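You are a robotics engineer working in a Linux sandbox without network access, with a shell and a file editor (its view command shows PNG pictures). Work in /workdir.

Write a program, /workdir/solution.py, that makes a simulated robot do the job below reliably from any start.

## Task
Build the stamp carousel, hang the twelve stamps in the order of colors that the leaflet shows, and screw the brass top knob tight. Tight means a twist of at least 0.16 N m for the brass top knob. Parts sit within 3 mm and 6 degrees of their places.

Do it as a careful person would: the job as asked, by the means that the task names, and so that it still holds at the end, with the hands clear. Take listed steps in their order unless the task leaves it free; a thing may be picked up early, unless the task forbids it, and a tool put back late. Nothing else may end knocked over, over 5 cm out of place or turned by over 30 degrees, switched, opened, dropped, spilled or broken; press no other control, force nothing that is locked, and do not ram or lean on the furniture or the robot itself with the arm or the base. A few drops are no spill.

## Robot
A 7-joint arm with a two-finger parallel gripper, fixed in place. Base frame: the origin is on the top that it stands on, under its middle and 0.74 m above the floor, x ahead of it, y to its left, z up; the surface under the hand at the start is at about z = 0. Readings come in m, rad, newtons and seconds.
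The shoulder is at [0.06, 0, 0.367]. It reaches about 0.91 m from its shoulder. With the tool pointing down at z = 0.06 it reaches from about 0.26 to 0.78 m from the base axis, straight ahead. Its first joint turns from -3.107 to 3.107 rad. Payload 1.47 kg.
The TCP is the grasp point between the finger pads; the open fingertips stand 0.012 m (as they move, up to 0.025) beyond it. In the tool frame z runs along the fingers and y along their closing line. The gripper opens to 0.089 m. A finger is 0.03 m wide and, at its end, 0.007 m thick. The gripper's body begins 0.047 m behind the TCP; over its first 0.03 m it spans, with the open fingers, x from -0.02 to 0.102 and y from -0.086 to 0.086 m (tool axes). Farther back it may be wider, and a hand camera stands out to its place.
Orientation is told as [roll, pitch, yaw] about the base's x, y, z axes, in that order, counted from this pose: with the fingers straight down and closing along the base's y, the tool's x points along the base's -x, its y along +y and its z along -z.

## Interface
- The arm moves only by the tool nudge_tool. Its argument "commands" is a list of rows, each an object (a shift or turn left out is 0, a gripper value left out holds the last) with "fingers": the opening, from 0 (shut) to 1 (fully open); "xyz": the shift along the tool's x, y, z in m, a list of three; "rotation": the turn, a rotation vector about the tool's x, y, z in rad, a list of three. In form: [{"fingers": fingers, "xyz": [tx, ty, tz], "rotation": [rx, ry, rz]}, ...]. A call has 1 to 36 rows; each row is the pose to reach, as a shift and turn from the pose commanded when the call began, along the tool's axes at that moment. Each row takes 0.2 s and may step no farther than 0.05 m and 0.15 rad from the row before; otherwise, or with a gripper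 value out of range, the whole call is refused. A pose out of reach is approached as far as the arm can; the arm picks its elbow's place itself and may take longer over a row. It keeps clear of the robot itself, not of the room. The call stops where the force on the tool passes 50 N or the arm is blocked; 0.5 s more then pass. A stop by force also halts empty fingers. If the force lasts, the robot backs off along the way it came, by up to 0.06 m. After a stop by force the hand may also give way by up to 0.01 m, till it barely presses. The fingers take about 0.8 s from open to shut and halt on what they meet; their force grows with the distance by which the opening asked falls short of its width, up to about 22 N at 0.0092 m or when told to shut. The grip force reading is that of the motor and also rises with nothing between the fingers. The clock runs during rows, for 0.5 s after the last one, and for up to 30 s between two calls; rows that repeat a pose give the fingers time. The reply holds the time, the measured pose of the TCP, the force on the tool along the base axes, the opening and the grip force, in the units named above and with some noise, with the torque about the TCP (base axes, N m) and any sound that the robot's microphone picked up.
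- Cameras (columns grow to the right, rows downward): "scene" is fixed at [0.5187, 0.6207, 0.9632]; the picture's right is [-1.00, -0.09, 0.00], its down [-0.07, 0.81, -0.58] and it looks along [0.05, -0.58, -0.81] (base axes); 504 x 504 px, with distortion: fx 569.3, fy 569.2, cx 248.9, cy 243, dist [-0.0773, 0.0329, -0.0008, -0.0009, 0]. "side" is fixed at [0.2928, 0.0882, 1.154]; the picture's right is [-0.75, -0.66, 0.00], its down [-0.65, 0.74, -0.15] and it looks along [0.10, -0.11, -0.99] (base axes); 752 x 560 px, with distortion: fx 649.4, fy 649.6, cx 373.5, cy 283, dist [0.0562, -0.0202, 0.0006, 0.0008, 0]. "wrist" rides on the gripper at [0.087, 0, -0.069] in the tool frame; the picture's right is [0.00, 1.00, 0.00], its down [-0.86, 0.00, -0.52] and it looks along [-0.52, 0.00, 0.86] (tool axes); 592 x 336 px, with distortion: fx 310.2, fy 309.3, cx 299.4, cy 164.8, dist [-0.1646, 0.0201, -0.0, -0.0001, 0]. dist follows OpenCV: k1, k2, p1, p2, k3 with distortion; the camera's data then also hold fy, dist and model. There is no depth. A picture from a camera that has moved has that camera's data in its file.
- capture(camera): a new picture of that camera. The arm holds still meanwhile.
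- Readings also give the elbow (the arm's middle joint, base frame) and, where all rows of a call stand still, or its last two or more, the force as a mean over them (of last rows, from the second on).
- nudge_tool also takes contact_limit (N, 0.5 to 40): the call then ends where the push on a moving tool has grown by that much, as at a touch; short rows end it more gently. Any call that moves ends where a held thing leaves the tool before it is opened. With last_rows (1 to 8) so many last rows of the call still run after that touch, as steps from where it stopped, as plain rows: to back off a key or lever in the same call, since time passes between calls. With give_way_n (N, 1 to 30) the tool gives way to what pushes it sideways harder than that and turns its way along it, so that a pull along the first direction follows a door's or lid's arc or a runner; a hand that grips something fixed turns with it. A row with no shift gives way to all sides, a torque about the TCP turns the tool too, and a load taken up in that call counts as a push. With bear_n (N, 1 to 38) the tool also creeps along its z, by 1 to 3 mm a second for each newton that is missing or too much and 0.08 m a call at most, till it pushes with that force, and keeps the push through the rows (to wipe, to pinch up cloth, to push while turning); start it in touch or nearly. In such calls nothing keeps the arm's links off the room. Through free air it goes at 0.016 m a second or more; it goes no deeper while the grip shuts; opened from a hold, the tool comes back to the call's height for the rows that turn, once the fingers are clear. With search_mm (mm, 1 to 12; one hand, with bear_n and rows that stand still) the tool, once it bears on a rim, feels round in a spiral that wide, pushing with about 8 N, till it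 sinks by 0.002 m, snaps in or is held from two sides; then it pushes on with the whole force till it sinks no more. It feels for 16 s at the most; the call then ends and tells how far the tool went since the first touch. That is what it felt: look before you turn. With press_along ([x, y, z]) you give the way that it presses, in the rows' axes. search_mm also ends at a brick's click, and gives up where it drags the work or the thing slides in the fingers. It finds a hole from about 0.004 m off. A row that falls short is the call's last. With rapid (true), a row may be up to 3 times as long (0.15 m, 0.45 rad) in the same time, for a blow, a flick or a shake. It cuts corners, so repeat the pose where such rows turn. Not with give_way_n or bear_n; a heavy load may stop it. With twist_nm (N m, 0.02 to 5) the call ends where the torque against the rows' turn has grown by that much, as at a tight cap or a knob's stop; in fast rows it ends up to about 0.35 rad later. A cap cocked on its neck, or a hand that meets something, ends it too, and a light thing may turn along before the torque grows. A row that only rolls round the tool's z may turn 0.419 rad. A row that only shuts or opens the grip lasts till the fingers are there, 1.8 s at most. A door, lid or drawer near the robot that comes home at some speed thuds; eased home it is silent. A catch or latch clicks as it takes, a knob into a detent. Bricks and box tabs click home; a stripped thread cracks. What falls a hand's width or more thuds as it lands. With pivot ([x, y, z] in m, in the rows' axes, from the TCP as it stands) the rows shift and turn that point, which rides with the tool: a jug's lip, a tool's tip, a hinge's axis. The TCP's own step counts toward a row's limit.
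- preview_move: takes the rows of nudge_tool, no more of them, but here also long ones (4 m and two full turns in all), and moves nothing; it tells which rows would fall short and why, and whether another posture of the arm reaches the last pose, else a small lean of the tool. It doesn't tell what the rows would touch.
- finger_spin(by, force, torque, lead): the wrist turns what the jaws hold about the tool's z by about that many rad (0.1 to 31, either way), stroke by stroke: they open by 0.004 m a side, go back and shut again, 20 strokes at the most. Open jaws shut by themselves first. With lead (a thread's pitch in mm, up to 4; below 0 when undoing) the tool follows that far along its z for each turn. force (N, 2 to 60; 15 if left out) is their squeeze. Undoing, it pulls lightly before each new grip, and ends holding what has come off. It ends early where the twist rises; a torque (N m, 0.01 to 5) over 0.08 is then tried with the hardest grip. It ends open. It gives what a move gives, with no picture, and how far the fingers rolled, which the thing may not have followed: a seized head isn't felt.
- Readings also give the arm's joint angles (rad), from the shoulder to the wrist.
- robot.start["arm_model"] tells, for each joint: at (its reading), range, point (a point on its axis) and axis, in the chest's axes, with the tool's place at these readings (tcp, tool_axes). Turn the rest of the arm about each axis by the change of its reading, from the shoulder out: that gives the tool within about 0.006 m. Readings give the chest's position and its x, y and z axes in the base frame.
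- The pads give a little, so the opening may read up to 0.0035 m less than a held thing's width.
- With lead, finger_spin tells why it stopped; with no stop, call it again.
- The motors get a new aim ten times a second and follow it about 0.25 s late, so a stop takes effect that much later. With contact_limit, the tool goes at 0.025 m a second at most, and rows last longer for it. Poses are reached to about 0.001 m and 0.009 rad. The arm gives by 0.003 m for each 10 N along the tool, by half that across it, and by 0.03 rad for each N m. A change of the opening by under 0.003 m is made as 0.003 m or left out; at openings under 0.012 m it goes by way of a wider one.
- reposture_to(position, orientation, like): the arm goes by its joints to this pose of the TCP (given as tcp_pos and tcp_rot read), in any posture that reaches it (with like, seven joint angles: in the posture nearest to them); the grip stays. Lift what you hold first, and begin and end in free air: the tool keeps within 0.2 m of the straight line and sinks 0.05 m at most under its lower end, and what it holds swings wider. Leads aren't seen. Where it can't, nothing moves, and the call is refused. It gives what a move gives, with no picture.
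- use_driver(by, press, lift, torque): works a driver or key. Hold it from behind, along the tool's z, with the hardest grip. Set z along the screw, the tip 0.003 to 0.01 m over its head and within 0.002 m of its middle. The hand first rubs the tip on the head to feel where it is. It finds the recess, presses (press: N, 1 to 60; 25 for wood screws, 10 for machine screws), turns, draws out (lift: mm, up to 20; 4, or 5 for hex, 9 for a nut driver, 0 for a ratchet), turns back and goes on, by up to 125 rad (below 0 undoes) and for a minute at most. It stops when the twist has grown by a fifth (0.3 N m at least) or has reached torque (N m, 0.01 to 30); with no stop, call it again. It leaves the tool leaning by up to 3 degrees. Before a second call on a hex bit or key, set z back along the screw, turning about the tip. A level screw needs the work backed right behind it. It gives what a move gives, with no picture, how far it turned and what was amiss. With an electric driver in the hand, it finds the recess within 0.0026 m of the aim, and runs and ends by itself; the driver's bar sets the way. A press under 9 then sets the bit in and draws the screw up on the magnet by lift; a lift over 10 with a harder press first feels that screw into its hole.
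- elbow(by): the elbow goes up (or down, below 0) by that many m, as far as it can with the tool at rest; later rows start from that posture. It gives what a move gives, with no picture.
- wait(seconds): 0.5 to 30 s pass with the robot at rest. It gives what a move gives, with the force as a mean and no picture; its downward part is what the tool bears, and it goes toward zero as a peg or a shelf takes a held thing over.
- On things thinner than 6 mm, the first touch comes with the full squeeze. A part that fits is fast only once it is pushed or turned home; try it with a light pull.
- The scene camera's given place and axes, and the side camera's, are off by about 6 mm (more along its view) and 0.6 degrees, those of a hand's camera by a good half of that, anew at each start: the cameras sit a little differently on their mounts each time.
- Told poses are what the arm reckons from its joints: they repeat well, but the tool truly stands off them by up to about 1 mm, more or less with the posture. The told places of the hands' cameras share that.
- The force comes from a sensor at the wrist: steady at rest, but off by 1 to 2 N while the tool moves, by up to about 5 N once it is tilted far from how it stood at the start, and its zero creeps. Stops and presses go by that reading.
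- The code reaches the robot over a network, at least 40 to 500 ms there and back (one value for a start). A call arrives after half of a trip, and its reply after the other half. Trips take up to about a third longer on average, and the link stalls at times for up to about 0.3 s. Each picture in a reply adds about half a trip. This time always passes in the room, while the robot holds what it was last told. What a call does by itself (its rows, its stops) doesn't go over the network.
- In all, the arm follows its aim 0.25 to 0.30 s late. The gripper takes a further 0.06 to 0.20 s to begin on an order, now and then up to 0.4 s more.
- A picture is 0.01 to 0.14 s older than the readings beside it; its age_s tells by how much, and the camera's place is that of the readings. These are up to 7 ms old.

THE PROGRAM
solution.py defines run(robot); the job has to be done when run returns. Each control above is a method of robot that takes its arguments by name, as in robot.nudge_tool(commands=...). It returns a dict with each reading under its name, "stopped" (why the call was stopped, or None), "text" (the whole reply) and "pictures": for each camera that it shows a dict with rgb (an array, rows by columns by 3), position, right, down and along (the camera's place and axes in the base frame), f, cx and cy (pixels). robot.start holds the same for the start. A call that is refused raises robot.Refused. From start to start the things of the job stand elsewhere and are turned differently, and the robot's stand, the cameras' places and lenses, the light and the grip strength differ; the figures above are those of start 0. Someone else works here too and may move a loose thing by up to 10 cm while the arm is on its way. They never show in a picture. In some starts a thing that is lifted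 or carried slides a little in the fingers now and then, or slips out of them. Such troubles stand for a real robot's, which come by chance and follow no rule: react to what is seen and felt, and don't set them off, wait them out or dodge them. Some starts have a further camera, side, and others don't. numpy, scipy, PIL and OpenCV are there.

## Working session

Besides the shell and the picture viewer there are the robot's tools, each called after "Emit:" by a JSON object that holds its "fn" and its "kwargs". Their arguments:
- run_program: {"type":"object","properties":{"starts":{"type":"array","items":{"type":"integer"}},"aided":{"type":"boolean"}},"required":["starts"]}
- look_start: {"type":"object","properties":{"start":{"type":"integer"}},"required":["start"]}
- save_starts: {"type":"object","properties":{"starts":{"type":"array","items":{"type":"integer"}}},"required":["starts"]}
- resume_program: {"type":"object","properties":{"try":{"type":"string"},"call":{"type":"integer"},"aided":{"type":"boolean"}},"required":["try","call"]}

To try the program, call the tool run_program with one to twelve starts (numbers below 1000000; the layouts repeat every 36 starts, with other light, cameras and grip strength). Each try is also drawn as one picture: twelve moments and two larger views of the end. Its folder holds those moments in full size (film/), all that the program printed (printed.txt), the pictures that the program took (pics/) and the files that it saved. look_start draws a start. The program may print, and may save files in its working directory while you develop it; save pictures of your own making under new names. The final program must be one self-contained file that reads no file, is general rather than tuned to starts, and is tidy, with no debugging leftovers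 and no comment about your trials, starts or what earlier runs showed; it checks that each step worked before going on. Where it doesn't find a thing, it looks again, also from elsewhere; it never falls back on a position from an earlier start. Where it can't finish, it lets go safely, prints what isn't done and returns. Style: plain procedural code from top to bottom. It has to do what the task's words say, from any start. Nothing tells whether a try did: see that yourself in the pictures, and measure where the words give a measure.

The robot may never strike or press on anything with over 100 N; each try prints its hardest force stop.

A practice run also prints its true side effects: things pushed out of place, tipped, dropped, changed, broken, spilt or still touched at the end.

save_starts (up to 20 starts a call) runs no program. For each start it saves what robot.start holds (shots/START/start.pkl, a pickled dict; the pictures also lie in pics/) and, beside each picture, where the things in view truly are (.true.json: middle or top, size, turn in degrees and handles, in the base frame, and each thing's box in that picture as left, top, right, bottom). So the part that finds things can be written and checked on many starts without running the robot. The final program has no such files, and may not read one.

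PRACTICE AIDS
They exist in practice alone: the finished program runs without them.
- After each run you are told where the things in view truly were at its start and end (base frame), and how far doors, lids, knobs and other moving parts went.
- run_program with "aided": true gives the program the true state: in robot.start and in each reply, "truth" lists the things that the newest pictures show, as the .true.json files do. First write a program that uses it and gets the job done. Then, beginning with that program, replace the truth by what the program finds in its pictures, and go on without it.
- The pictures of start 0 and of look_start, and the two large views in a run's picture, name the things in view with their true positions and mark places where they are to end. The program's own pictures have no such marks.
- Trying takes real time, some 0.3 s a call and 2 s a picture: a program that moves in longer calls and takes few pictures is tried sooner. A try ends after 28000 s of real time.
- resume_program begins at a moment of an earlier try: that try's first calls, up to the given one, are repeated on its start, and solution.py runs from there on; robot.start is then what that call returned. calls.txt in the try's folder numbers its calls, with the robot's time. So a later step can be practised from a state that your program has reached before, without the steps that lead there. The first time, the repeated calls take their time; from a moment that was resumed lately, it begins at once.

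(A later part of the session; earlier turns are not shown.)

```bash
cd /workdir; ls; wc -l src/*.py dev/*.py; cat mk.sh; cat src/a_head.py src/b_shapes.py
```

```text
__pycache__
dev
mk.sh
pics
runs
shots
solution.py
src
start0
tools.py
view
     5 src/a_head.py
    76 src/b_shapes.py
   371 src/c_vision.py
   106 src/d_finding.py
   151 src/e_motion.py
   174 src/f_room.py
   222 src/g_looking.py
   540 src/h_handling.py
    60 src/i_run.py
    40 dev/base.py
    59 dev/dbg.py
    45 dev/e1.py
    52 dev/e2.py
    16 dev/e20.py
    20 dev/e3.py
    45 dev/e4.py
    23 dev/e5.py
     4 dev/ed.py
    14 dev/fing.py
    18 dev/ih.py
    18 dev/lt.py
    14 dev/ps.py
    54 dev/shape.py
    10 dev/show.py
    26 dev/t1.py
    24 dev/t10.py
     9 dev/t11.py
     7 dev/t12.py
     8 dev/t13.py
     8 dev/t14.py
    18 dev/t15.py
     6 dev/t16.py
    12 dev/t2.py
    10 dev/t20.py
    10 dev/t21.py
    10 dev/t22.py
    18 dev/t23.py
    21 dev/t24.py
    19 dev/t3.py
    15 dev/t4.py
    12 dev/t5.py
    17 dev/t6.py
    40 dev/t7.py
    11 dev/t8.py
     8 dev/t9.py
    55 dev/v.py
  2501 total
#!/bin/bash
# usage: mk.sh [final | experiment.py]
cd /workdir
if [ "$1" = final ]; then cat src/*.py > solution.py; else cat src/*.py $1 dev/dbg.py > solution.py; fi
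python -m py_compile solution.py && wc -l solution.py
import cv2
import numpy as np
from scipy.optimize import linear_sum_assignment
from scipy.spatial.transform import Rotation

# ---------------------------------------------------------------- the parts

# Round parts as stacks of convex slices; a slice is a list of (radius, height) rings in mm.
SLICES = {
    'stand': [[(69.8, 0), (70, 7), (5, 22)], [(4, 23), (4, 227), (2.9, 229)]],
    'long sleeve': [[(10, 0), (10, 49.6)], [(10, 49.6)], [(5.7, 49.6)]],
    'short sleeve': [[(10, 0), (10, 25.6)], [(10, 25.6)], [(5.7, 25.6)]],
    'large rack': [[(13.9, 3.3), (13.9, 19.8)], [(13.9, 19.8)], [(4.1, 19.8)]],
    'small rack': [[(13.9, 3.3), (13.9, 19.8)], [(13.9, 19.8)], [(4.1, 19.8)]],
    'dish': [[(32.5, 0), (38, 13)], [(38, 13)], [(9, 3.5), (9, 27.8)], [(9, 27.8)], [(4.1, 27.8)]],
    'knob': [[(13.8, 0), (14, 18), (8.8, 21.4), (1, 23.4)], [(14, 18)]],
    'stamp': [[(14, 0), (15.2, 3.3), (15.1, 11.8)], [(4.7, 13.5), (4.7, 35)],
              [(10.6, 35.6), (11.7, 40.5), (11.7, 48), (9.7, 53), (6, 55.3)]],
}
SLICES['head'] = SLICES['stamp'][2:]
# Racks: number of slots, radius of the disc, of a slot's bottom and of a hung stamp.
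RACKS = {'large rack': (8, 0.0802, 0.0569, 0.063), 'small rack': (4, 0.0582, 0.0349, 0.041)}
DISC, HALF_SLOT, MOUTH = 0.003, 0.0057, 0.0087
HEAD_UNDERSIDE, ROD_TOP, TRAY_FLOOR = 0.0356, 0.229, 0.004
UP = np.array([0.0, 0.0, 1.0])


def turn(vector):
    return Rotation.from_rotvec(vector).as_matrix()


def heading(angle):
    return np.array([np.cos(angle), np.sin(angle), 0.0])


def wrap(angle, period=2 * np.pi):
    return (angle + period / 2) % period - period / 2


def make_thing(kind, position, yaw=0.0):
    return {'kind': kind, 'p': np.array(position, float), 'R': turn(UP * yaw)}


def yaw_of(thing):
    return np.arctan2(thing['R'][1, 0], thing['R'][0, 0])


def ring_points(rings):
    angles = np.linspace(0, 2 * np.pi, 48, endpoint=False)
    return np.vstack([np.c_[r * np.cos(angles), r * np.sin(angles), np.full(48, z)] for r, z in rings]) / 1000


def disc_outline(kind):
    """Counter-clockwise corners of a rack's slotted disc."""
    slots, radius, bottom, _ = RACKS[kind]
    mouth = np.arcsin(MOUTH / radius)
    wall = [(x, y, 0) for x, y in ((radius - 0.005, -HALF_SLOT), (bottom, -HALF_SLOT), (bottom, HALF_SLOT), (radius - 0.005, HALF_SLOT))]
    rim = [radius * heading(a) for a in np.linspace(mouth, 2 * np.pi / slots - mouth, 5)]
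    sector = np.array(wall + rim)
    return np.vstack([sector @ turn(UP * 2 * np.pi * k / slots).T for k in range(slots)])


SHEET_LEAN = turn([1.053, 0, 0])
MESHES = {kind: [ring_points(rings) for rings in slices] for kind, slices in SLICES.items()}
MESHES['leaflet'] = [np.array([(x, y, 0) for x in (-0.211, 0.211) for y in (0, 0.304)]) @ SHEET_LEAN.T]
DISCS = {kind: disc_outline(kind) for kind in RACKS}

HEIGHTS = {kind: max(mesh[:, 2].max() for mesh in meshes) for kind, meshes in MESHES.items()}
RADII = {kind: RACKS[kind][1] if kind in RACKS else max(mesh[:, 0].max() for mesh in meshes) for kind, meshes in MESHES.items()}


def pitch_of(kind):
    return 2 * np.pi / RACKS[kind][0]


def middle_of(thing):
    return thing['p'] + HEIGHTS[thing['kind']] / 2 * thing['R'][:, 2]


def is_upright(thing):
    return thing['R'][2, 2] > 0.95
```

```bash
cd /workdir; cat src/c_vision.py src/d_finding.py
```

```text
# ---------------------------------------------------------------- pictures

def nearest_rotation(matrix):
    u, _, v = np.linalg.svd(np.array(matrix, float))
    return u @ v


def told_camera(picture):
    """The place of a picture's camera and its axes (right, down, along) as columns."""
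    return np.array(picture['position'], float), nearest_rotation([picture['right'], picture['down'], picture['along']]).T


def box_corners(xs, ys, zs):
    return np.array([(x, y, z) for x in xs for y in ys for z in zs])


def finger_hulls(opening):
    """Convex blocks, in the tool frame, that cover what the hand camera sees of the fingers."""
    tip = fingertip(opening)
    blocks = []
    for side in (-1, 1):
        inner = opening / 2
        pad = np.vstack([box_corners((-0.015, 0.015), side * np.array([inner, inner + 0.007]), [tip]),
                         box_corners((-0.015, 0.015), side * np.array([inner, inner + 0.014]), [tip - 0.010, tip - 0.045])])
        knuckle = box_corners((-0.015, 0.016), side * np.array([inner + 0.002, inner + 0.028]), [tip - 0.037, tip - 0.06])
        blocks += [pad, knuckle]
    return blocks


def fingertip(opening):
    """How far the fingertips stand beyond the TCP."""
    return 0.025 - 0.013 * (opening / 0.089) ** 3


def develop(picture, focal, size):
    """Turns a picture into an undistorted view with the given focal length and size."""
    lens = np.array([[picture['f'], 0, picture['cx']], [0, picture.get('fy', picture['f']), picture['cy']], [0, 0, 1]])
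    centre = np.array(size) / 2
    ideal = np.array([[focal, 0, centre[0]], [0, focal, centre[1]], [0, 0, 1]])
    map_x, map_y = cv2.initUndistortRectifyMap(lens, np.array(picture.get('dist', np.zeros(5)), float), None, ideal,
                                               size, cv2.CV_32FC1)
    rgb = np.asarray(picture['rgb'], np.float32)
    rows, columns = rgb.shape[:2]
    image = np.clip(cv2.remap(rgb, map_x, map_y, cv2.INTER_CUBIC, borderMode=cv2.BORDER_REPLICATE), 0, 255)
    inside = (map_x > 3) & (map_x < columns - 4) & (map_y > 3) & (map_y < rows - 4)
    tone = cv2.GaussianBlur(np.sqrt(image / np.percentile(rgb, 75) + 0.03), (0, 0), 0.7).astype(np.float32)
    return {'rgb': image.round().astype(np.uint8), 'tone': tone, 'free': inside, 'focal': focal, 'centre': centre}


def fixed_view(picture):
    place, axes = told_camera(picture)
    view = develop(picture, picture['f'], np.shape(picture['rgb'])[1::-1])
    return dict(view, tool_p=np.zeros(3), tool_R=np.eye(3), mount={'p': place, 'R': axes})


def hand_view(picture, told, mount, opening):
    """A view from the hand camera, with the fingers masked; told is the mount that the picture's data assume."""
    place, axes = told_camera(picture)
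    tool_R = axes @ told['R'].T
    view = dict(develop(picture, 310.0, (760, 420)), tool_p=place - tool_R @ told['p'], tool_R=tool_R, mount=mount)
    fingers = np.zeros(view['free'].shape, np.uint8)
    for block in finger_hulls(opening):
        cv2.fillConvexPoly(fingers, cv2.convexHull(project(in_hand(view), block).astype(np.int32)), 1)
    view['free'] &= cv2.dilate(fingers, np.ones((2 * mount['slack'] + 1,) * 2, np.uint8)) == 0
    return view


def in_hand(view):
    """The same view with the tool frame as its world."""
    return dict(view, tool_p=np.zeros(3), tool_R=np.eye(3))


def camera_of(view):
    return view['tool_p'] + view['tool_R'] @ view['mount']['p'], view['tool_R'] @ view['mount']['R']


def project(view, points):
    place, axes = camera_of(view)
    local = (points - place) @ axes
    return view['centre'] + view['focal'] * local[..., :2] / np.maximum(local[..., 2:], 1e-3)


def sample(image, pixels, outside=0):
    """Bilinear samples at an array of pixels (rows by columns by 2)."""
    return cv2.remap(image, pixels.astype(np.float32), None, cv2.INTER_LINEAR, borderValue=(outside,) * 3)


def is_free(view, pixels):
    rows, columns = view['free'].shape
    u, v = np.round(pixels[..., 0]).astype(int), np.round(pixels[..., 1]).astype(int)
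    within = (u >= 0) & (u < columns) & (v >= 0) & (v < rows)
    return within & view['free'][np.clip(v, 0, rows - 1), np.clip(u, 0, columns - 1)]


# ---------------------------------------------------------------- outlines

def hull_indices(pixels):
    return cv2.convexHull(pixels.astype(np.float32), returnPoints=False).ravel()


def covered(pixels, hull, margin):
    """Which pixels lie in a convex polygon or within the margin of it."""
    if len(hull) < 3:
        return np.zeros(len(pixels), bool)
    side = np.roll(hull, -1, 0) - hull
    outward = np.c_[side[:, 1], -side[:, 0]] / (np.linalg.norm(side, axis=1)[:, None] + 1e-9)
    return (pixels @ outward.T - (hull * outward).sum(1)).max(1) < margin


def along_polygon(view, corners, spacing):
    """Evenly spread points on a closed polygon, with the side that each lies on and its normal in the picture."""
    pixels = project(view, corners)
    side = np.roll(pixels, -1, 0) - pixels
    length = np.linalg.norm(side, axis=1) + 1e-9
    ends = np.cumsum(length)
    count = int(np.clip(ends[-1] / spacing, 10, 400 / spacing))
    marks = (np.arange(count) + 0.5) * ends[-1] / count
    index = np.searchsorted(ends, marks)
    share = 1 - (ends[index] - marks) / length[index]
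    points = corners[index] + share[:, None] * (np.roll(corners, -1, 0) - corners)[index]
    return points, index, np.c_[side[index, 1], -side[index, 0]] / length[index, None]


def hidden(view, points, thing):
    """Which points a thing hides in a view."""
    place, axes = camera_of(view)
    meshes = list(MESHES[thing['kind']])
    if thing['kind'] in RACKS:
        meshes.append(np.vstack([DISCS[thing['kind']], DISCS[thing['kind']] + DISC * UP]))
    pixels, behind = project(view, points), np.zeros(len(points), bool)
    for mesh in meshes:
        corners = thing['p'] + mesh @ thing['R'].T
        nearest = ((corners - place) @ axes[:, 2]).min()
        hull = project(view, corners)
        if nearest > 0.01 and np.all(hull.max(0) > pixels.min(0)) and np.all(hull.min(0) < pixels.max(0)):
            behind |= (covered(pixels, hull[hull_indices(hull)], 2.0) & ((points - place) @ axes[:, 2] > nearest)
                       & (points[:, 2] < corners[:, 2].max()))
    return behind


def own_outline(view, thing, spacing):
    """Points of a thing that make edges in a view, and the edges' normals in the picture."""
    place, axes = camera_of(view)
    eye = (place - thing['p']) @ thing['R']
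    meshes = MESHES[thing['kind']]
    pieces, hulls = [], []
    for mesh in meshes:
        corners = thing['p'] + mesh @ thing['R'].T
        pixels = project(view, corners)
        order = hull_indices(pixels)
        hulls.append(pixels[order])
        flat = np.ptp(mesh[:, 2]) == 0
        if len(order) < 3 or (flat and eye[2] < mesh[0, 2] + 0.008) or ((corners - place) @ axes[:, 2]).min() < 0.02:
            pieces.append((np.zeros((0, 3)), np.zeros((0, 2))))
        else:
            pieces.append(along_polygon(view, corners[order], spacing)[::2])
    gaps = [abs(eye[2] - mesh[:, 2].mean()) for mesh in meshes]
    if thing['kind'] in RACKS:
        disc = DISCS[thing['kind']] + DISC * UP
        points, index, normals = along_polygon(view, thing['p'] + disc @ thing['R'].T, spacing / 2)
        wall = np.cross(np.roll(disc, -1, 0) - disc, UP)
        facing = (wall * (eye - disc)).sum(1) / np.linalg.norm(wall, axis=1) / abs(eye[2])
        clean = facing[index] < 0.12
        pieces.append((points[clean], normals[clean]))
        gaps.append(np.inf)
    kept = []
    for k, (points, normals) in enumerate(pieces):
        pixels = project(view, points)
        keep = np.ones(len(points), bool)
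        for j, hull in enumerate(hulls):
            if gaps[j] < gaps[k] and np.ptp(meshes[j][:, 2]) > 0:
                keep &= ~covered(pixels, hull, 1.5)
        kept.append((points[keep], normals[keep]))
    return np.vstack([k[0] for k in kept]), np.vstack([k[1] for k in kept])


def together(thing, riders):
    """A copy of a thing that is sought as one body with other things."""
    return dict(thing, riders=[dict(rider, p=(rider['p'] - thing['p']) @ thing['R'], R=thing['R'].T @ rider['R']) for rider in riders])


def outline(view, thing, others=(), spacing=2.0):
    """The outline of a thing and its riders, as far as they and the other things don't hide it."""
    group = [thing] + [dict(rider, p=thing['p'] + thing['R'] @ rider['p'], R=thing['R'] @ rider['R']) for rider in thing.get('riders', ())]
    pieces = [own_outline(view, member, spacing) for member in group]
    points, normals = np.vstack([piece[0] for piece in pieces]), np.vstack([piece[1] for piece in pieces])
    owners = np.concatenate([np.full(len(piece[0]), k) for k, piece in enumerate(pieces)])
    for k, other in enumerate(group + [other for other in others if other is not thing]):
        if (owners != k).any() and np.linalg.norm((other['p'] - thing['p'])[:2]) < 0.3:
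            keep = (owners == k) | ~hidden(view, points, other)
            points, normals, owners = points[keep], normals[keep], owners[keep]
    return points, normals


# ---------------------------------------------------------------- fitting outlines to edges

def edge_offsets(view, pixels, normals, reach):
    """For each pixel, how far along its normal the best edge lies, and how clear that edge is (0 to 1)."""
    steps = np.arange(-reach - 1, reach + 1.01, 0.5)
    tangents = np.c_[-normals[:, 1], normals[:, 0]]
    lines = pixels[:, None] + steps[None, :, None] * normals[:, None]
    profile = sum(sample(view['tone'], lines + shift * tangents[:, None]) for shift in (-1, 0, 1)) / 3
    across = (sample(view['tone'], lines + tangents[:, None]) - sample(view['tone'], lines - tangents[:, None]))[:, 1:-1] / 2
    slope = np.linalg.norm(profile[:, 2:] - profile[:, :-2], axis=2)
    left, middle, right = slope[:, :-2], slope[:, 1:-1], slope[:, 2:]
    aligned = middle > 1.5 * np.linalg.norm(across, axis=2)[:, 1:-1]
    clearness = middle ** 2 / (middle ** 2 + 0.025 ** 2) * ((middle >= left) & (middle > right) & aligned)
    best = np.argmax(clearness * middle ** 0.25 * np.exp(-0.5 * (steps[2:-2] / reach) ** 2), 1)
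    pick = np.arange(len(pixels)), best
    bend = np.minimum(left[pick] - 2 * middle[pick] + right[pick], -1e-6)
    return steps[2:-2][best] + np.clip(0.25 * (left[pick] - right[pick]) / bend, -0.5, 0.5), clearness[pick]


def edge_pairs(view, thing, others, reach):
    """Pairs a thing's outline with the edges near it: points in the thing's own frame, and where they are seen."""
    points, normals = outline(view, thing, others)
    pixels = project(view, points)
    seen = is_free(view, pixels)
    points, normals, pixels = points[seen], normals[seen], pixels[seen]
    offsets, clearness = edge_offsets(view, pixels, normals, reach) if len(points) else (np.zeros(0), np.zeros(0))
    return {'view': view, 'own': (points - thing['p']) @ thing['R'], 'normals': normals, 'clearness': clearness,
            'offsets': offsets, 'seen': pixels + offsets[:, None] * normals}


def adjust(things, pairs, leeway, moved, tolerance):
    """One least-squares step on the things' poses and the camera's mount, in units of their leeway."""
    normal, right = np.eye(len(leeway)), -moved
    for k, thing in enumerate(things):
        columns = np.r_[6 * k:6 * k + 6, len(leeway) - 6:len(leeway)]
        for pair in pairs[k]:
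            mount, normals = pair['view']['mount'], pair['normals']
            arms = pair['own'] @ thing['R'].T
            offsets = ((pair['seen'] - project(pair['view'], thing['p'] + arms)) * normals).sum(1)
            place, axes = camera_of(pair['view'])
            local = (thing['p'] + arms - place) @ axes
            slope = pair['view']['focal'] * np.c_[normals, -(normals * local[:, :2]).sum(1) / local[:, 2]] / local[:, 2:]
            world = slope @ axes.T
            slopes = np.c_[world, np.cross(arms, world), -slope, -np.cross(local, slope)] * leeway[columns]
            weighted = slopes.T * pair['clearness'] / (1 + (offsets / tolerance) ** 2)
            normal[np.ix_(columns, columns)] += weighted @ slopes
            right[columns] += weighted @ offsets
    step = np.linalg.solve(normal, right)
    changes = (step * leeway).reshape(-1, 6)
    for thing, change in zip(things, changes):
        thing['p'] = thing['p'] + change[:3]
        thing['R'] = turn(change[3:]) @ thing['R']
    if changes[-1].any():
        mount['p'] = mount['p'] + mount['R'] @ changes[-1, :3]
        mount['R'] = mount['R'] @ turn(changes[-1, 3:])
    return moved + step


def fit(views, things, freedom, others=(), mount_freedom=np.zeros(6), reaches=(4, 3, 2, 2, 1.5, 1.5)):
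    """Moves things, and the camera on its mount if asked, till their outlines lie on the edges in the views.

    freedom gives the leeway of a thing along and about x, y and z. Each thing gets a 'match': the share
    of its outline that lies on edges."""
    leeway = np.r_[np.tile(freedom, len(things)), mount_freedom]
    moved = np.zeros(len(leeway))
    for reach in reaches:
        pairs = [[edge_pairs(view, thing, others, reach) for view in views] for thing in things]
        for _ in range(2):
            moved = adjust(things, pairs, leeway, moved, 0.4 * reach)
    for thing, found in zip(things, pairs):
        hits = np.concatenate([pair['clearness'] * (np.abs(pair['offsets']) < 1.1) for pair in found])
        thing['match'] = hits.sum() / max(len(hits), 25)


# ---------------------------------------------------------------- searching for things

def edge_field(view, blur):
    """The edge direction at each pixel as a doubled angle, as long as the edge is clear; 100 is a whole, counted from 128."""
    if ('field', blur) not in view:
        tone = cv2.GaussianBlur(view['tone'], (0, 0), 0.6 * blur)
        gx, gy = cv2.Sobel(tone, -1, 1, 0, scale=blur / 8), cv2.Sobel(tone, -1, 0, 1, scale=blur / 8)
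        xx, xy, yy = (gx * gx).sum(2), (gx * gy).sum(2), (gy * gy).sum(2)
        power = xx + yy
        floor = 0.02 ** 2 + 0.3 * cv2.dilate(power, np.ones((2 * int(blur) + 3,) * 2, np.uint8))
        field = np.dstack([1.3 * (xx - yy) / (power + floor), 2.6 * xy / (power + floor), np.ones_like(xx)])
        view['field', blur] = np.clip(100 * field * view['free'][..., None] + 128.5, 0, 255).astype(np.uint8)
    return view['field', blur]


def scan(views, thing, shifts, step, others):
    """How well a thing's outline lies on edges when it is moved by each of the shifts."""
    total, weight = np.zeros(len(shifts)), np.zeros(len(shifts))
    for view in views:
        place, axes = camera_of(view)
        ends = thing['p'] + np.outer([0, HEIGHTS[thing['kind']]], thing['R'][:, 2])
        depth = np.mean((ends - place) @ axes[:, 2])
        if depth < 0.03 or np.all(np.abs(project(view, ends) / view['centre'] - 1).max(1) > 1.3 + 12 * step / depth):
            continue
        blur = min(2 ** (np.round(2 * np.log2(max(0.6 * step * view['focal'] / depth, 1))) / 2), 8)
        points, normals = outline(view, thing, others, 6.0)
        if len(points) < 6:
            continue
        found = (sample(edge_field(view, blur), project(view, points + shifts[:, None]), 128) - np.float32(128)) / 100
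        total += (found[..., 0] @ (normals[:, 0] ** 2 - normals[:, 1] ** 2)
                  + found[..., 1] @ (2 * normals[:, 0] * normals[:, 1])) / len(points)
        weight += found[..., 2].mean(1)
    return total / (weight + 0.25)


def square(half, step):
    line = np.arange(-round(half / step), round(half / step) + 1) * step
    return np.array([(x, y, 0.0) for x in line for y in line])


def candidates(views, thing, span, step, count, turns=(0.0,), known=(), others=()):
    """The most likely poses of a thing within a span of where it is, best first, apart from known things."""
    tile = min(span, 12 * step)
    shifts = square(tile, step)
    found = []
    for middle in square(np.ceil((span - tile) / (2 * tile) - 0.01) * 2 * tile, 2 * tile):
        if np.linalg.norm(middle) > span + tile:
            continue
        places = middle_of(thing) + middle + shifts
        taken = sum(np.linalg.norm((places - middle_of(other))[:, :2], axis=1) < RADII[other['kind']] + 0.005 for other in known)
        for angle in turns:
            R = turn(UP * angle) @ thing['R']
            trial = dict(thing, R=R, p=middle_of(thing) + middle - HEIGHTS[thing['kind']] / 2 * R[:, 2])
            scores = scan(views, trial, shifts, step, others) - taken
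            for _ in range(min(count, 4)):
                best = np.argmax(scores)
                found.append(dict(trial, p=trial['p'] + shifts[best], score=scores[best]))
                scores[np.linalg.norm(shifts - shifts[best], axis=1) < 0.02] = -1
    chosen = []
    for trial in sorted(found, key=lambda f: -f['score']):
        if len(chosen) < count and all(np.linalg.norm(middle_of(trial) - middle_of(c)) > 0.015 for c in chosen):
            chosen.append(trial)
    return chosen


FLAT = np.array([0.02, 0.02, 0, 0, 0, 0])
FLAT_TURNING = np.array([0.02, 0.02, 0, 0, 0, 0.2])
FALLEN = np.array([0.02, 0.02, 0.001, 0.03, 0.03, 0.2])


def freedom_of(thing):
    if not is_upright(thing):
        return FALLEN
    return FLAT_TURNING if thing['kind'] in RACKS else FLAT


def settle(views, thing, others=(), span=0.004):
    """A copy of a thing, fitted to the views near where it is believed to be."""
    others = [other for other in others if other is not thing]
    turns = (0.0,) if is_upright(thing) else np.linspace(-0.3, 0.3, 7)
    if thing['kind'] in RACKS:
        turns = np.arange(-0.5, 0.5, 0.05 / pitch_of(thing['kind'])) * pitch_of(thing['kind'])
    trials = [dict(thing)] + candidates(views, thing, span, 0.001 if span < 0.013 and len(turns) == 1 else 0.002, 1, turns, others=others)
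    fit(views, trials, freedom_of(thing), others)
    return max(trials, key=lambda trial: trial['match'])


MOUNT_LEEWAY = np.array([0.003, 0.003, 0.005, 0.006, 0.006, 0.006])


def calibrate(views, things):
    """Finds where the hand camera truly sits, as that place from which all views agree on the things."""
    pairs = []
    for thing in things:
        others = [other for other in things if other is not thing]
        copies = [settle([view], thing, others, 0.012) for view in views]
        pairs.append([edge_pairs(view, copy, others, 1.5) for view, copy in zip(views, copies) if copy['match'] > 0.5])
    leeway = np.r_[np.tile(FLAT, len(things)), MOUNT_LEEWAY]
    moved = np.zeros(len(leeway))
    for tolerance in (8, 6, 4, 2, 1, 1):
        moved = adjust(things, pairs, leeway, moved, tolerance)
    fit(views, things, FLAT, things, MOUNT_LEEWAY, (2, 1.5, 1.5))



LEAST_MATCH = dict({kind: 0.55 for kind in SLICES}, dish=0.4)
# A round part on its side: how far its axis is turned from the vertical, and the height of its foot's middle.
ON_ITS_SIDE = {'stamp': (1.67, 0.0156), 'long sleeve': (np.pi / 2, 0.01), 'short sleeve': (np.pi / 2, 0.01), 'knob': (np.pi / 2, 0.014)}


def is_seen(thing):
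    return thing['match'] > LEAST_MATCH[thing['kind']]


def discover(views, kind, centre, span, count, known, fallen=False):
    """Up to so many things of a kind within a span of the centre that aren't among the known ones, clearest first."""
    guess = make_thing(kind, [centre[0], centre[1], 0 if kind == 'stand' else TRAY_FLOOR])
    turns = np.arange(0, pitch_of(kind), 0.13) if kind in RACKS else (0.0,)
    found = candidates(views, guess, span, 0.006 if RADII[kind] > 0.05 else 0.004, count + 4, turns, known)
    if fallen and kind in ON_ITS_SIDE:
        tilt, height = ON_ITS_SIDE[kind]
        guess = dict(guess, p=np.array([centre[0], centre[1], height + TRAY_FLOOR / 2]), R=turn([0, tilt, 0]))
        found += candidates(views, guess, span, 0.004, count + 4, np.arange(0, 2 * np.pi, np.pi / 12), known)
    for thing in found:
        fit(views, [thing], freedom_of(thing), known)
    accepted = []
    for thing in sorted(filter(is_seen, found), key=lambda t: -t['match'] - t['score']):
        if all(np.linalg.norm((middle_of(thing) - middle_of(other))[:2]) > 0.8 * (RADII[kind] + RADII[other['kind']])
               for other in accepted + list(known)):
            accepted.append(thing)
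    return accepted[:count]


# ---------------------------------------------------------------- colours

def head_colour(views, stamp):
    """The logarithm of a stamp head's colour; None if no view shows it."""
    colours = []
    for view in views:
        pixels = project(view, stamp['p'] + 0.046 * stamp['R'][:, 2] + square(0.005, 0.001) @ camera_of(view)[1].T)
        if is_free(view, pixels).all():
            colours.append(np.median(sample(view['rgb'], pixels[None])[0], 0))
    return np.log(np.median(colours, 0) + 12) if colours else None


def colour_gaps(first, second):
    """How unlike each of the first colours is to each of the second; brightness counts less than hue."""
    gaps = np.array(first)[:, None] - np.array(second)[None]
    return np.linalg.norm(gaps - 0.65 * gaps.mean(2, keepdims=True), axis=2)


# ---------------------------------------------------------------- the leaflet

def on_sheet(leaflet, x, y):
    """Points of the leaflet's sheet, counted from the middle of its lower edge."""
    axes = leaflet['R'] @ SHEET_LEAN
    return leaflet['p'] + x[..., None] * axes[:, 0] + y[..., None] * axes[:, 1]


def drawn_panels(views, leaflet):
    """How much darker the middles of a sheet's twelve panels are than their sides."""
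    x, y = np.meshgrid(np.linspace(-0.15, 0.15, 4), np.linspace(0.045, 0.215, 3))
    dx, dy = np.meshgrid(np.r_[-0.046, -0.042, np.linspace(-0.02, 0.02, 5), 0.042, 0.046], np.linspace(-0.02, 0.02, 5))
    points = on_sheet(leaflet, x.reshape(-1, 1) + dx.ravel(), y.reshape(-1, 1) + dy.ravel())
    middle = np.abs(dx.ravel()) < 0.03
    contrasts = []
    for view in views:
        pixels = project(view, points)
        tones = sample(view['tone'], pixels).min(2)[is_free(view, pixels).all(1)]
        if len(tones):
            contrasts += list(np.clip(np.percentile(tones[:, ~middle], 25, axis=1) - tones[:, middle].mean(1), -0.05, 0.1))
    return sum(contrasts) / (len(contrasts) + 6) / 0.1


def find_leaflet(views, centre):
    """The leaflet, standing anywhere about the centre with its face to the robot's side; None if it isn't seen."""
    guess = make_thing('leaflet', centre, np.arctan2(centre[1], centre[0]) - np.pi / 2)
    found = candidates(views, guess, 0.5, 0.016, 30, np.arange(-2.0, 2.0, 0.07))
    for leaflet in found:
        fit(views, [leaflet], FLAT_TURNING, reaches=(12, 8, 6, 4, 3, 2))
        leaflet['score'] = leaflet['match'] * drawn_panels(views, leaflet)
    best = max(found, key=lambda leaflet: leaflet['score'])
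    return best if best['score'] > 0.12 else None


PLAN_PLACE, PLAN_RADIUS = (0.151, 0.047), 70


def plan_picture(view, leaflet):
    """The leaflet's round drawing from above, seen square-on at two pixels a millimetre; None if it isn't seen."""
    x, y = np.meshgrid(np.arange(-150, 151) / 2000, np.arange(150, -151, -1) / 2000)
    pixels = project(view, on_sheet(leaflet, PLAN_PLACE[0] + x, PLAN_PLACE[1] + y))
    sheet = sample(view['rgb'], pixels).astype(np.float32)
    distance = np.hypot(*np.mgrid[-80:81, -80:81]) / PLAN_RADIUS
    rings = np.array([(170, 120, 40), (25, 25, 25), (110, 110, 110), (210, 210, 210)], np.float32)
    pattern = cv2.GaussianBlur(rings[np.searchsorted([0.175, 0.46, 1.0], distance)], (0, 0), 2)
    likeness = cv2.matchTemplate(sheet, pattern, cv2.TM_CCOEFF_NORMED)
    row, column = np.unravel_index(np.argmax(likeness), likeness.shape)
    window = np.s_[row:row + 161, column:column + 161]
    if likeness.max() < 0.6 or not is_free(view, pixels[window][distance < 0.9]).all():
        return None
    return sheet[window]


def plan_colours(picture):
    """The colours in the drawing, counter-clockwise: eight on the large rack, then four on the small one."""
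    spots = [(k * np.pi / 4, 0.79) for k in range(8)] + [(k * np.pi / 2, 0.53) for k in range(4)]
    middles = np.array([80 + PLAN_RADIUS * radius * np.array([np.sin(angle), np.cos(angle)]) for angle, radius in spots])
    return np.log(np.median(sample(picture, middles[:, None] + square(3, 1)[:, :2]), 1) + 12)
```

```bash
cd /workdir; cat src/e_motion.py src/f_room.py
```

```text
# ---------------------------------------------------------------- moving the arm

TOOL_DOWN = np.diag([-1.0, 1.0, -1.0])
ARM_AXIS = np.array([0.06, 0.0, 0.0])
FULL_OPENING = 0.089
# For each part: its width in the fingers, their opening round it, the lowest height on it that they may reach,
# and the lean of the hand that suits its place.
GRIPS = {
    'long sleeve': (0.020, 0.038, 0.020, 0.63), 'short sleeve': (0.020, 0.038, 0.008, 0.1),
    'large rack': (0.028, 0.046, 0.005, 0.68), 'small rack': (0.028, 0.046, 0.005, 0.58),
    'dish': (0.018, 0.034, 0.010, 0.0), 'knob': (0.028, 0.046, 0.004, 0.0), 'stamp': (0.0234, 0.040, 0.0385, 0.2),
}
state = {}


class Trouble(Exception):
    """A step didn't go as planned."""


def posture(yaw, lean=0.0):
    """Tool axes with the hand camera looking towards the yaw; a lean swings the fingers that way."""
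    return turn(UP * yaw) @ turn([0, -lean, 0]) @ TOOL_DOWN


def azimuth(point):
    return np.arctan2(point[1] - ARM_AXIS[1], point[0] - ARM_AXIS[0])


def radius_of(point):
    return np.linalg.norm((point - ARM_AXIS)[:2])


def note(reply):
    state['reply'] = reply
    state['p'] = np.array(reply['tcp_pos'], float)
    state['R'] = Rotation.from_euler('xyz', reply['tcp_rot']).as_matrix() @ TOOL_DOWN
    return reply


def to_arm(p, R):
    """A tool pose as azimuth, radius, height, roll against the arm's plane, and two tilts."""
    local = turn(-UP * azimuth(p)) @ R
    hinge = np.cross(-UP, local[:, 2])
    tilt = hinge * np.arccos(np.clip(-local[2, 2], -1, 1)) / (np.linalg.norm(hinge) + 1e-12)
    level = turn(-tilt) @ local
    roll = np.arctan2(-level[1, 0], -level[0, 0]) % (2 * np.pi) - 2 * np.pi
    return np.array([azimuth(p), radius_of(p), p[2], roll, tilt[0], tilt[1]])


def from_arm(c):
    return (ARM_AXIS + c[1] * heading(c[0]) + c[2] * UP,
            turn(UP * c[0]) @ turn([c[4], c[5], 0]) @ posture(c[3]))


def here_in_arm():
    """The present pose in arm terms, with the roll counted on the side where the last joint is."""
    c = to_arm(state['p'], state['R'])
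    by_joint = -np.pi - state['reply']['joint angles'][6]
    c[3] = by_joint + wrap(c[3] - by_joint)
    return c


def rows_for(poses, opening=None):
    rows = [{'xyz': [float(v) for v in state['R'].T @ (p - state['p'])],
             'rotation': [float(v) for v in Rotation.from_matrix(state['R'].T @ R).as_rotvec()]} for p, R in poses]
    if opening is not None:
        for row in rows:
            row['fingers'] = float(np.clip(opening / FULL_OPENING, 0, 1))
    return rows


def holding():
    return next((thing for thing in state['things'] if thing['where'] == 'hand'), None)


def in_world(held):
    """A held thing's pose is kept in the tool frame; this gives a copy of it in the base frame."""
    return dict(held, p=state['p'] + state['R'] @ held['p'], R=state['R'] @ held['R'])


def check_grip():
    held = holding()
    if held is not None and state['reply']['gripper_width'] < 0.6 * GRIPS[held['kind']][0]:
        held.update(in_world(held), where='lost')
        raise Trouble(f"the {held['name']} slipped out of the fingers")


def follow(robot, poses, opening=None, **options):
    """Goes through poses that lie at most a row apart; tells whether it got to the last one."""
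    for first in range(0, len(poses), 36):
        part = poses[first:first + 36]
        note(robot.nudge_tool(commands=rows_for(part, opening), **options))
        check_grip()
        if state['reply']['stopped'] or np.linalg.norm(state['p'] - part[-1][0]) > 0.004:
            return False
    return True


def spaced(curve, step, legs=1):
    """Poses along a curve (a function of 0 to 1), close enough for rows, with a gentle start and end."""
    marks = np.linspace(0, 1, 8 * legs + 1)
    probe = [curve(s) for s in marks]
    cost = [max(np.linalg.norm(b[0] - a[0]) / step, Rotation.from_matrix(a[1].T @ b[1]).magnitude() / 0.135, 1e-6)
            for a, b in zip(probe, probe[1:])]
    ends = np.r_[0, np.cumsum(cost)]
    count = int(np.ceil(ends[-1]))
    strides = np.r_[0.5, np.ones(count - 1), 0.5] if count > 2 else np.ones(count)
    return [curve(s) for s in np.interp(np.cumsum(strides) / strides.sum() * ends[-1], ends, marks)]


def straight(start, end, step):
    spin = Rotation.from_matrix(end[1] @ start[1].T).as_rotvec()
    return spaced(lambda s: (start[0] + s * (end[0] - start[0]), turn(s * spin) @ start[1]), step)


def through(stations, step):
    """Poses along a path whose stations are given in arm terms."""
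    marks = np.linspace(0, 1, len(stations))
    return spaced(lambda s: from_arm([np.interp(s, marks, column) for column in np.transpose(stations)]), step, len(stations) - 1)


def line(robot, p, R=None, step=0.03, **options):
    """Moves the tool along a straight line."""
    goal = np.array(p, float), state['R'] if R is None else R
    return follow(robot, straight((state['p'], state['R']), goal, step), **options)


def set_fingers(robot, opening):
    return note(robot.nudge_tool(commands=[{'fingers': opening / FULL_OPENING}]))['gripper_width']


def start_up(robot):
    """Notes the first readings and where the hand camera is told to sit on the tool."""
    state.clear()
    note(robot.start)
    place, axes = told_camera(robot.start['pictures']['wrist'])
    state['told'] = {'p': state['R'].T @ (place - state['p']), 'R': state['R'].T @ axes}
    state.update(mount=dict(state['told'], slack=10), things=[], vacated=[], stand=None, leaflet=None)


def look(robot):
    """Takes a picture with the hand camera."""
    picture = robot.capture(camera='wrist')['pictures']['wrist']
    return hand_view(picture, state['told'], state['mount'], state['reply']['gripper_width'])


def aimed(target, yaw, slant, distance):
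    """The tool pose whose camera looks at a target towards the yaw, slanted from the vertical, from a distance."""
    R = posture(yaw, slant + 0.1 - np.arccos(state['told']['R'][2, 2]))
    place = target + distance * (np.cos(slant) * UP - np.sin(slant) * heading(yaw))
    return place - R @ state['told']['p'], R


# ---------------------------------------------------------------- keeping clear of things

SHOULDER = np.array([0.06, 0.0, 0.367])
ABOVE_LOOSE_THINGS = 0.06
# No camera shows what hangs over the table, so the hand stays as low as the job allows.
HIGHEST_HAND = 0.36


def surface_points(kind):
    """Points all over a part, about 6 mm apart."""
    profiles = [np.array(rings) / 1000 for rings in SLICES[kind]]
    if kind in RACKS:
        profiles.append(np.array([(0.02, DISC), (RACKS[kind][1], DISC)]))
    points = []
    for profile in profiles:
        for lower, upper in zip(profile, profile[1:]):
            for r, z in np.linspace(lower, upper, int(np.linalg.norm(upper - lower) / 0.008) + 2):
                points += [r * heading(a) + z * UP for a in np.linspace(0, 2 * np.pi, int(r / 0.0014) + 4, endpoint=False)]
    return np.array(points)


SURFACES = {kind: surface_points(kind) for kind in SLICES}
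SURFACES['leaflet'] = box_corners(np.linspace(-0.211, 0.211, 30), np.linspace(0, 0.304, 22), [0]) @ SHEET_LEAN.T
# The edges of the plate that the arm stands on.
ROBOT_PLATE = np.vstack([box_corners([0.138], np.linspace(-0.128, 0.22, 60), [0.07, 0.085, 0.1]),
                         box_corners(np.linspace(-0.135, 0.138, 46), [-0.128, 0.22], [0.07, 0.085, 0.1])])


def hand_blocks(opening):
    """The hand as blocks in the tool frame, each from its lowest to its highest corner; the fingers come first."""
    tip, inner = fingertip(opening), opening / 2
    finger = np.array([[(-0.015, inner, tip - 0.010), (0.015, inner + 0.009, tip)],
                       [(-0.015, inner, tip - 0.045), (0.015, inner + 0.014, tip - 0.008)],
                       [(-0.016, inner, tip - 0.060), (0.016, inner + 0.028, tip - 0.037)],
                       [(-0.020, inner, -0.077), (0.020, 0.055 + 0.35 * opening, tip - 0.05)]])
    body = np.array([[(-0.022, -0.05, -0.077), (0.022, 0.05, -0.047)], [(-0.03, -0.05, -0.11), (0.03, 0.05, -0.077)],
                     [(-0.04, -0.05, -0.17), (0.04, 0.05, -0.11)], [(-0.057, -0.016, -0.122), (-0.03, 0.016, -0.085)],
                     [(0.06, -0.023, -0.10), (0.102, 0.023, -0.067)], [(0.03, -0.023, -0.13), (0.112, 0.023, -0.085)],
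                     [(-0.05, -0.05, -0.21), (0.05, 0.05, -0.17)], [(-0.085, -0.085, -0.31), (0.085, 0.085, -0.21)]])
    return np.vstack([np.stack([finger, np.sort(finger * (1, -1, 1), 1)], 1).reshape(-1, 2, 3), body])


def hand_corners(p, R, blocks):
    return p + np.where(box_corners(*[(0, 1)] * 3)[None], blocks[:, 1:], blocks[:, :1]).reshape(-1, 3) @ R.T


def things_at(*places):
    return [thing for thing in state['things'] if thing['where'] in places]


def in_sight():
    """Everything that is known to stand on the table."""
    return things_at('table', 'stand', 'rack') + [state['stand']] * (state['stand'] is not None)


def cloud(things):
    return np.vstack([thing['p'] + SURFACES[thing['kind']] @ thing['R'].T for thing in things] + [np.zeros((0, 3))])


def obstacles(but=()):
    things = in_sight() + [state['leaflet']] * (state['leaflet'] is not None)
    return np.vstack([cloud([thing for thing in things if not any(thing is other for other in but)]), ROBOT_PLATE])


def room_to_forearm(p, R, points):
    """The gap between points and the wrist and forearm, with the elbow up."""
    wrist = p - 0.247 * R[:, 2]
    reach = wrist - 0.07 * heading(azimuth(wrist)) - SHOULDER
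    length = np.clip(np.linalg.norm(reach), 0.1, 0.645)
    slope = np.arctan2(reach[2], np.hypot(reach[0], reach[1])) + np.arccos((0.298 ** 2 + length ** 2 - 0.351 ** 2) / (0.596 * length))
    forearm = SHOULDER + 0.298 * (np.cos(slope) * heading(azimuth(wrist)) + np.sin(slope) * UP) - wrist
    tall = points[points[:, 2] > wrist[2] - 0.15] - wrist
    share = np.clip(tall @ forearm / (forearm @ forearm), 0, 0.7)
    return np.min(np.linalg.norm(tall - np.outer(share, forearm), axis=1) - 0.09, initial=0.1)


def room(p, R, opening, points, held=None):
    """The gap between points and the arm at a pose, with what it holds; at most 0.1."""
    local = (points - p) @ R
    local = local[np.all((local > (-0.2, -0.2, -0.36)) & (local < (0.2, 0.2, 0.16)), 1)]
    gaps = [room_to_forearm(p, R, points)]
    if len(local):
        gaps += [np.sqrt((np.maximum(np.maximum(low - local, local - high), 0) ** 2).sum(1).min()) for low, high in hand_blocks(opening)]
        if held is not None:
            own = (local - middle_of(held)) @ held['R']
            gaps.append(np.hypot(np.maximum(np.hypot(own[:, 0], own[:, 1]) - RADII[held['kind']], 0),
                                 np.maximum(np.abs(own[:, 2]) - HEIGHTS[held['kind']] / 2, 0)).min())
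    return min(gaps)


def room_to_walls(p, R, opening):
    """The gap between the hand and the table, or the walls that may stand right behind the leaflet and at its far end."""
    corners = hand_corners(p, R, hand_blocks(opening)[4:])
    gaps = [corners[:, 2].min() - 0.006]
    leaflet = state['leaflet']
    if leaflet is not None:
        local = (corners - leaflet['p']) @ leaflet['R']
        away = -np.sign((state['stand']['p'] - leaflet['p']) @ leaflet['R'][:, 0])
        gaps += [0.165 - local[:, 1].max(), 0.235 - (away * local[:, 0]).max()]
    return min(gaps)


def within_reach(p, R):
    wrist = p - 0.247 * R[:, 2] - SHOULDER
    along = wrist @ R[:, 2]
    return (np.hypot(along, np.linalg.norm(wrist - along * R[:, 2]) - 0.076) < 0.638 and np.hypot(wrist[0], wrist[1]) > 0.215
            and p[2] < HIGHEST_HAND + 0.001 and 0.7 - 2 * np.pi < to_arm(p, R)[3] < -0.28)


def best_plan(plans, points, held=None):
    """The plan with the best mix of a low cost and room for the hand; None if none can be carried out.

    A plan has a 'cost', the 'poses' that it goes through and the fingers' 'opening'."""
    best, lowest = None, np.inf
    for plan in sorted(plans, key=lambda plan: plan['cost']):
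        if plan['cost'] < lowest and all(within_reach(*pose) for pose in plan['poses']):
            gap = min(min(room(*pose, plan['opening'], points, held), room_to_walls(*pose, plan['opening'])) for pose in plan['poses'])
            total = plan['cost'] + 0.03 / np.clip(gap, 0.001, 0.03) - 1
            if gap > 0.002 and total < lowest:
                best, lowest = dict(plan, room=gap), total
    return best


def lowest_point(p, R, opening, held):
    heights = hand_corners(p, R, hand_blocks(opening))[:, 2]
    if held is not None:
        heights = np.r_[heights, p[2] + cloud([held]) @ R[2]]
    return heights.min()


def restore_posture(robot):
    """Brings the elbow back over the line from the shoulder to the hand."""
    c = here_in_arm()
    try:
        note(robot.reposture_to(position=state['reply']['tcp_pos'], orientation=state['reply']['tcp_rot'],
                                like=[float(c[0]), -0.2, 0.0, 2.3, 0.0, 1.0, float(np.clip(-np.pi - c[3], -3, 3))]))
    except robot.Refused:
        return
    check_grip()


def route(p, R, opening, floor):
    """Stations in arm terms from here to a pose, raised as far as it takes to pass over what is in the way."""
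    held, points = holding(), obstacles()
    stations = np.linspace(here_in_arm(), to_arm(p, R), 13)
    for c in stations:
        c[2] += max(floor + 0.02 - lowest_point(*from_arm(c), opening, held), 0)
        while c[2] < HIGHEST_HAND and room(*from_arm(c), opening, points, held) < 0.025:
            c[2] = min(c[2] + 0.015, HIGHEST_HAND)
    heights = np.max([np.r_[stations[1:, 2], 0], stations[:, 2], np.r_[0, stations[:-1, 2]]], 0)
    stations[:, 2] = np.minimum(np.maximum.accumulate(heights), np.maximum.accumulate(heights[::-1])[::-1])
    return stations


def travel(robot, p, R, opening=None):
    """Takes the hand to a pose: up, round the arm's axis and down."""
    widest = max(state['reply']['gripper_width'], opening or 0)
    floor = ABOVE_LOOSE_THINGS if state['stand'] is not None and state['stand']['where'] == 'table' else ROD_TOP
    step = 0.042 if holding() is None else 0.032
    for attempt in range(3):
        stations = route(p, R, widest, floor)
        if abs(state['reply']['joint angles'][2]) > 0.7 or attempt > 0:
            line(robot, from_arm(stations[0])[0] + min(0.025, HIGHEST_HAND - stations[0, 2]) * UP)
            restore_posture(robot)
            stations = route(p, R, widest, floor)
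        here, first, last = (state['p'], state['R']), from_arm(stations[0]), from_arm(stations[-1])
        poses = straight(here, first, step) * bool(first[0][2] > here[0][2] + 0.002) + through(stations, step)
        if follow(robot, poses + straight(last, (p, R), step) * bool(last[0][2] > p[2] + 0.0005), opening):
            return
        if state['reply']['stopped']:
            raise Trouble(f"the arm was stopped on its way: {state['reply']['stopped']}")
    raise Trouble("the arm can't get to where it has to be")
```

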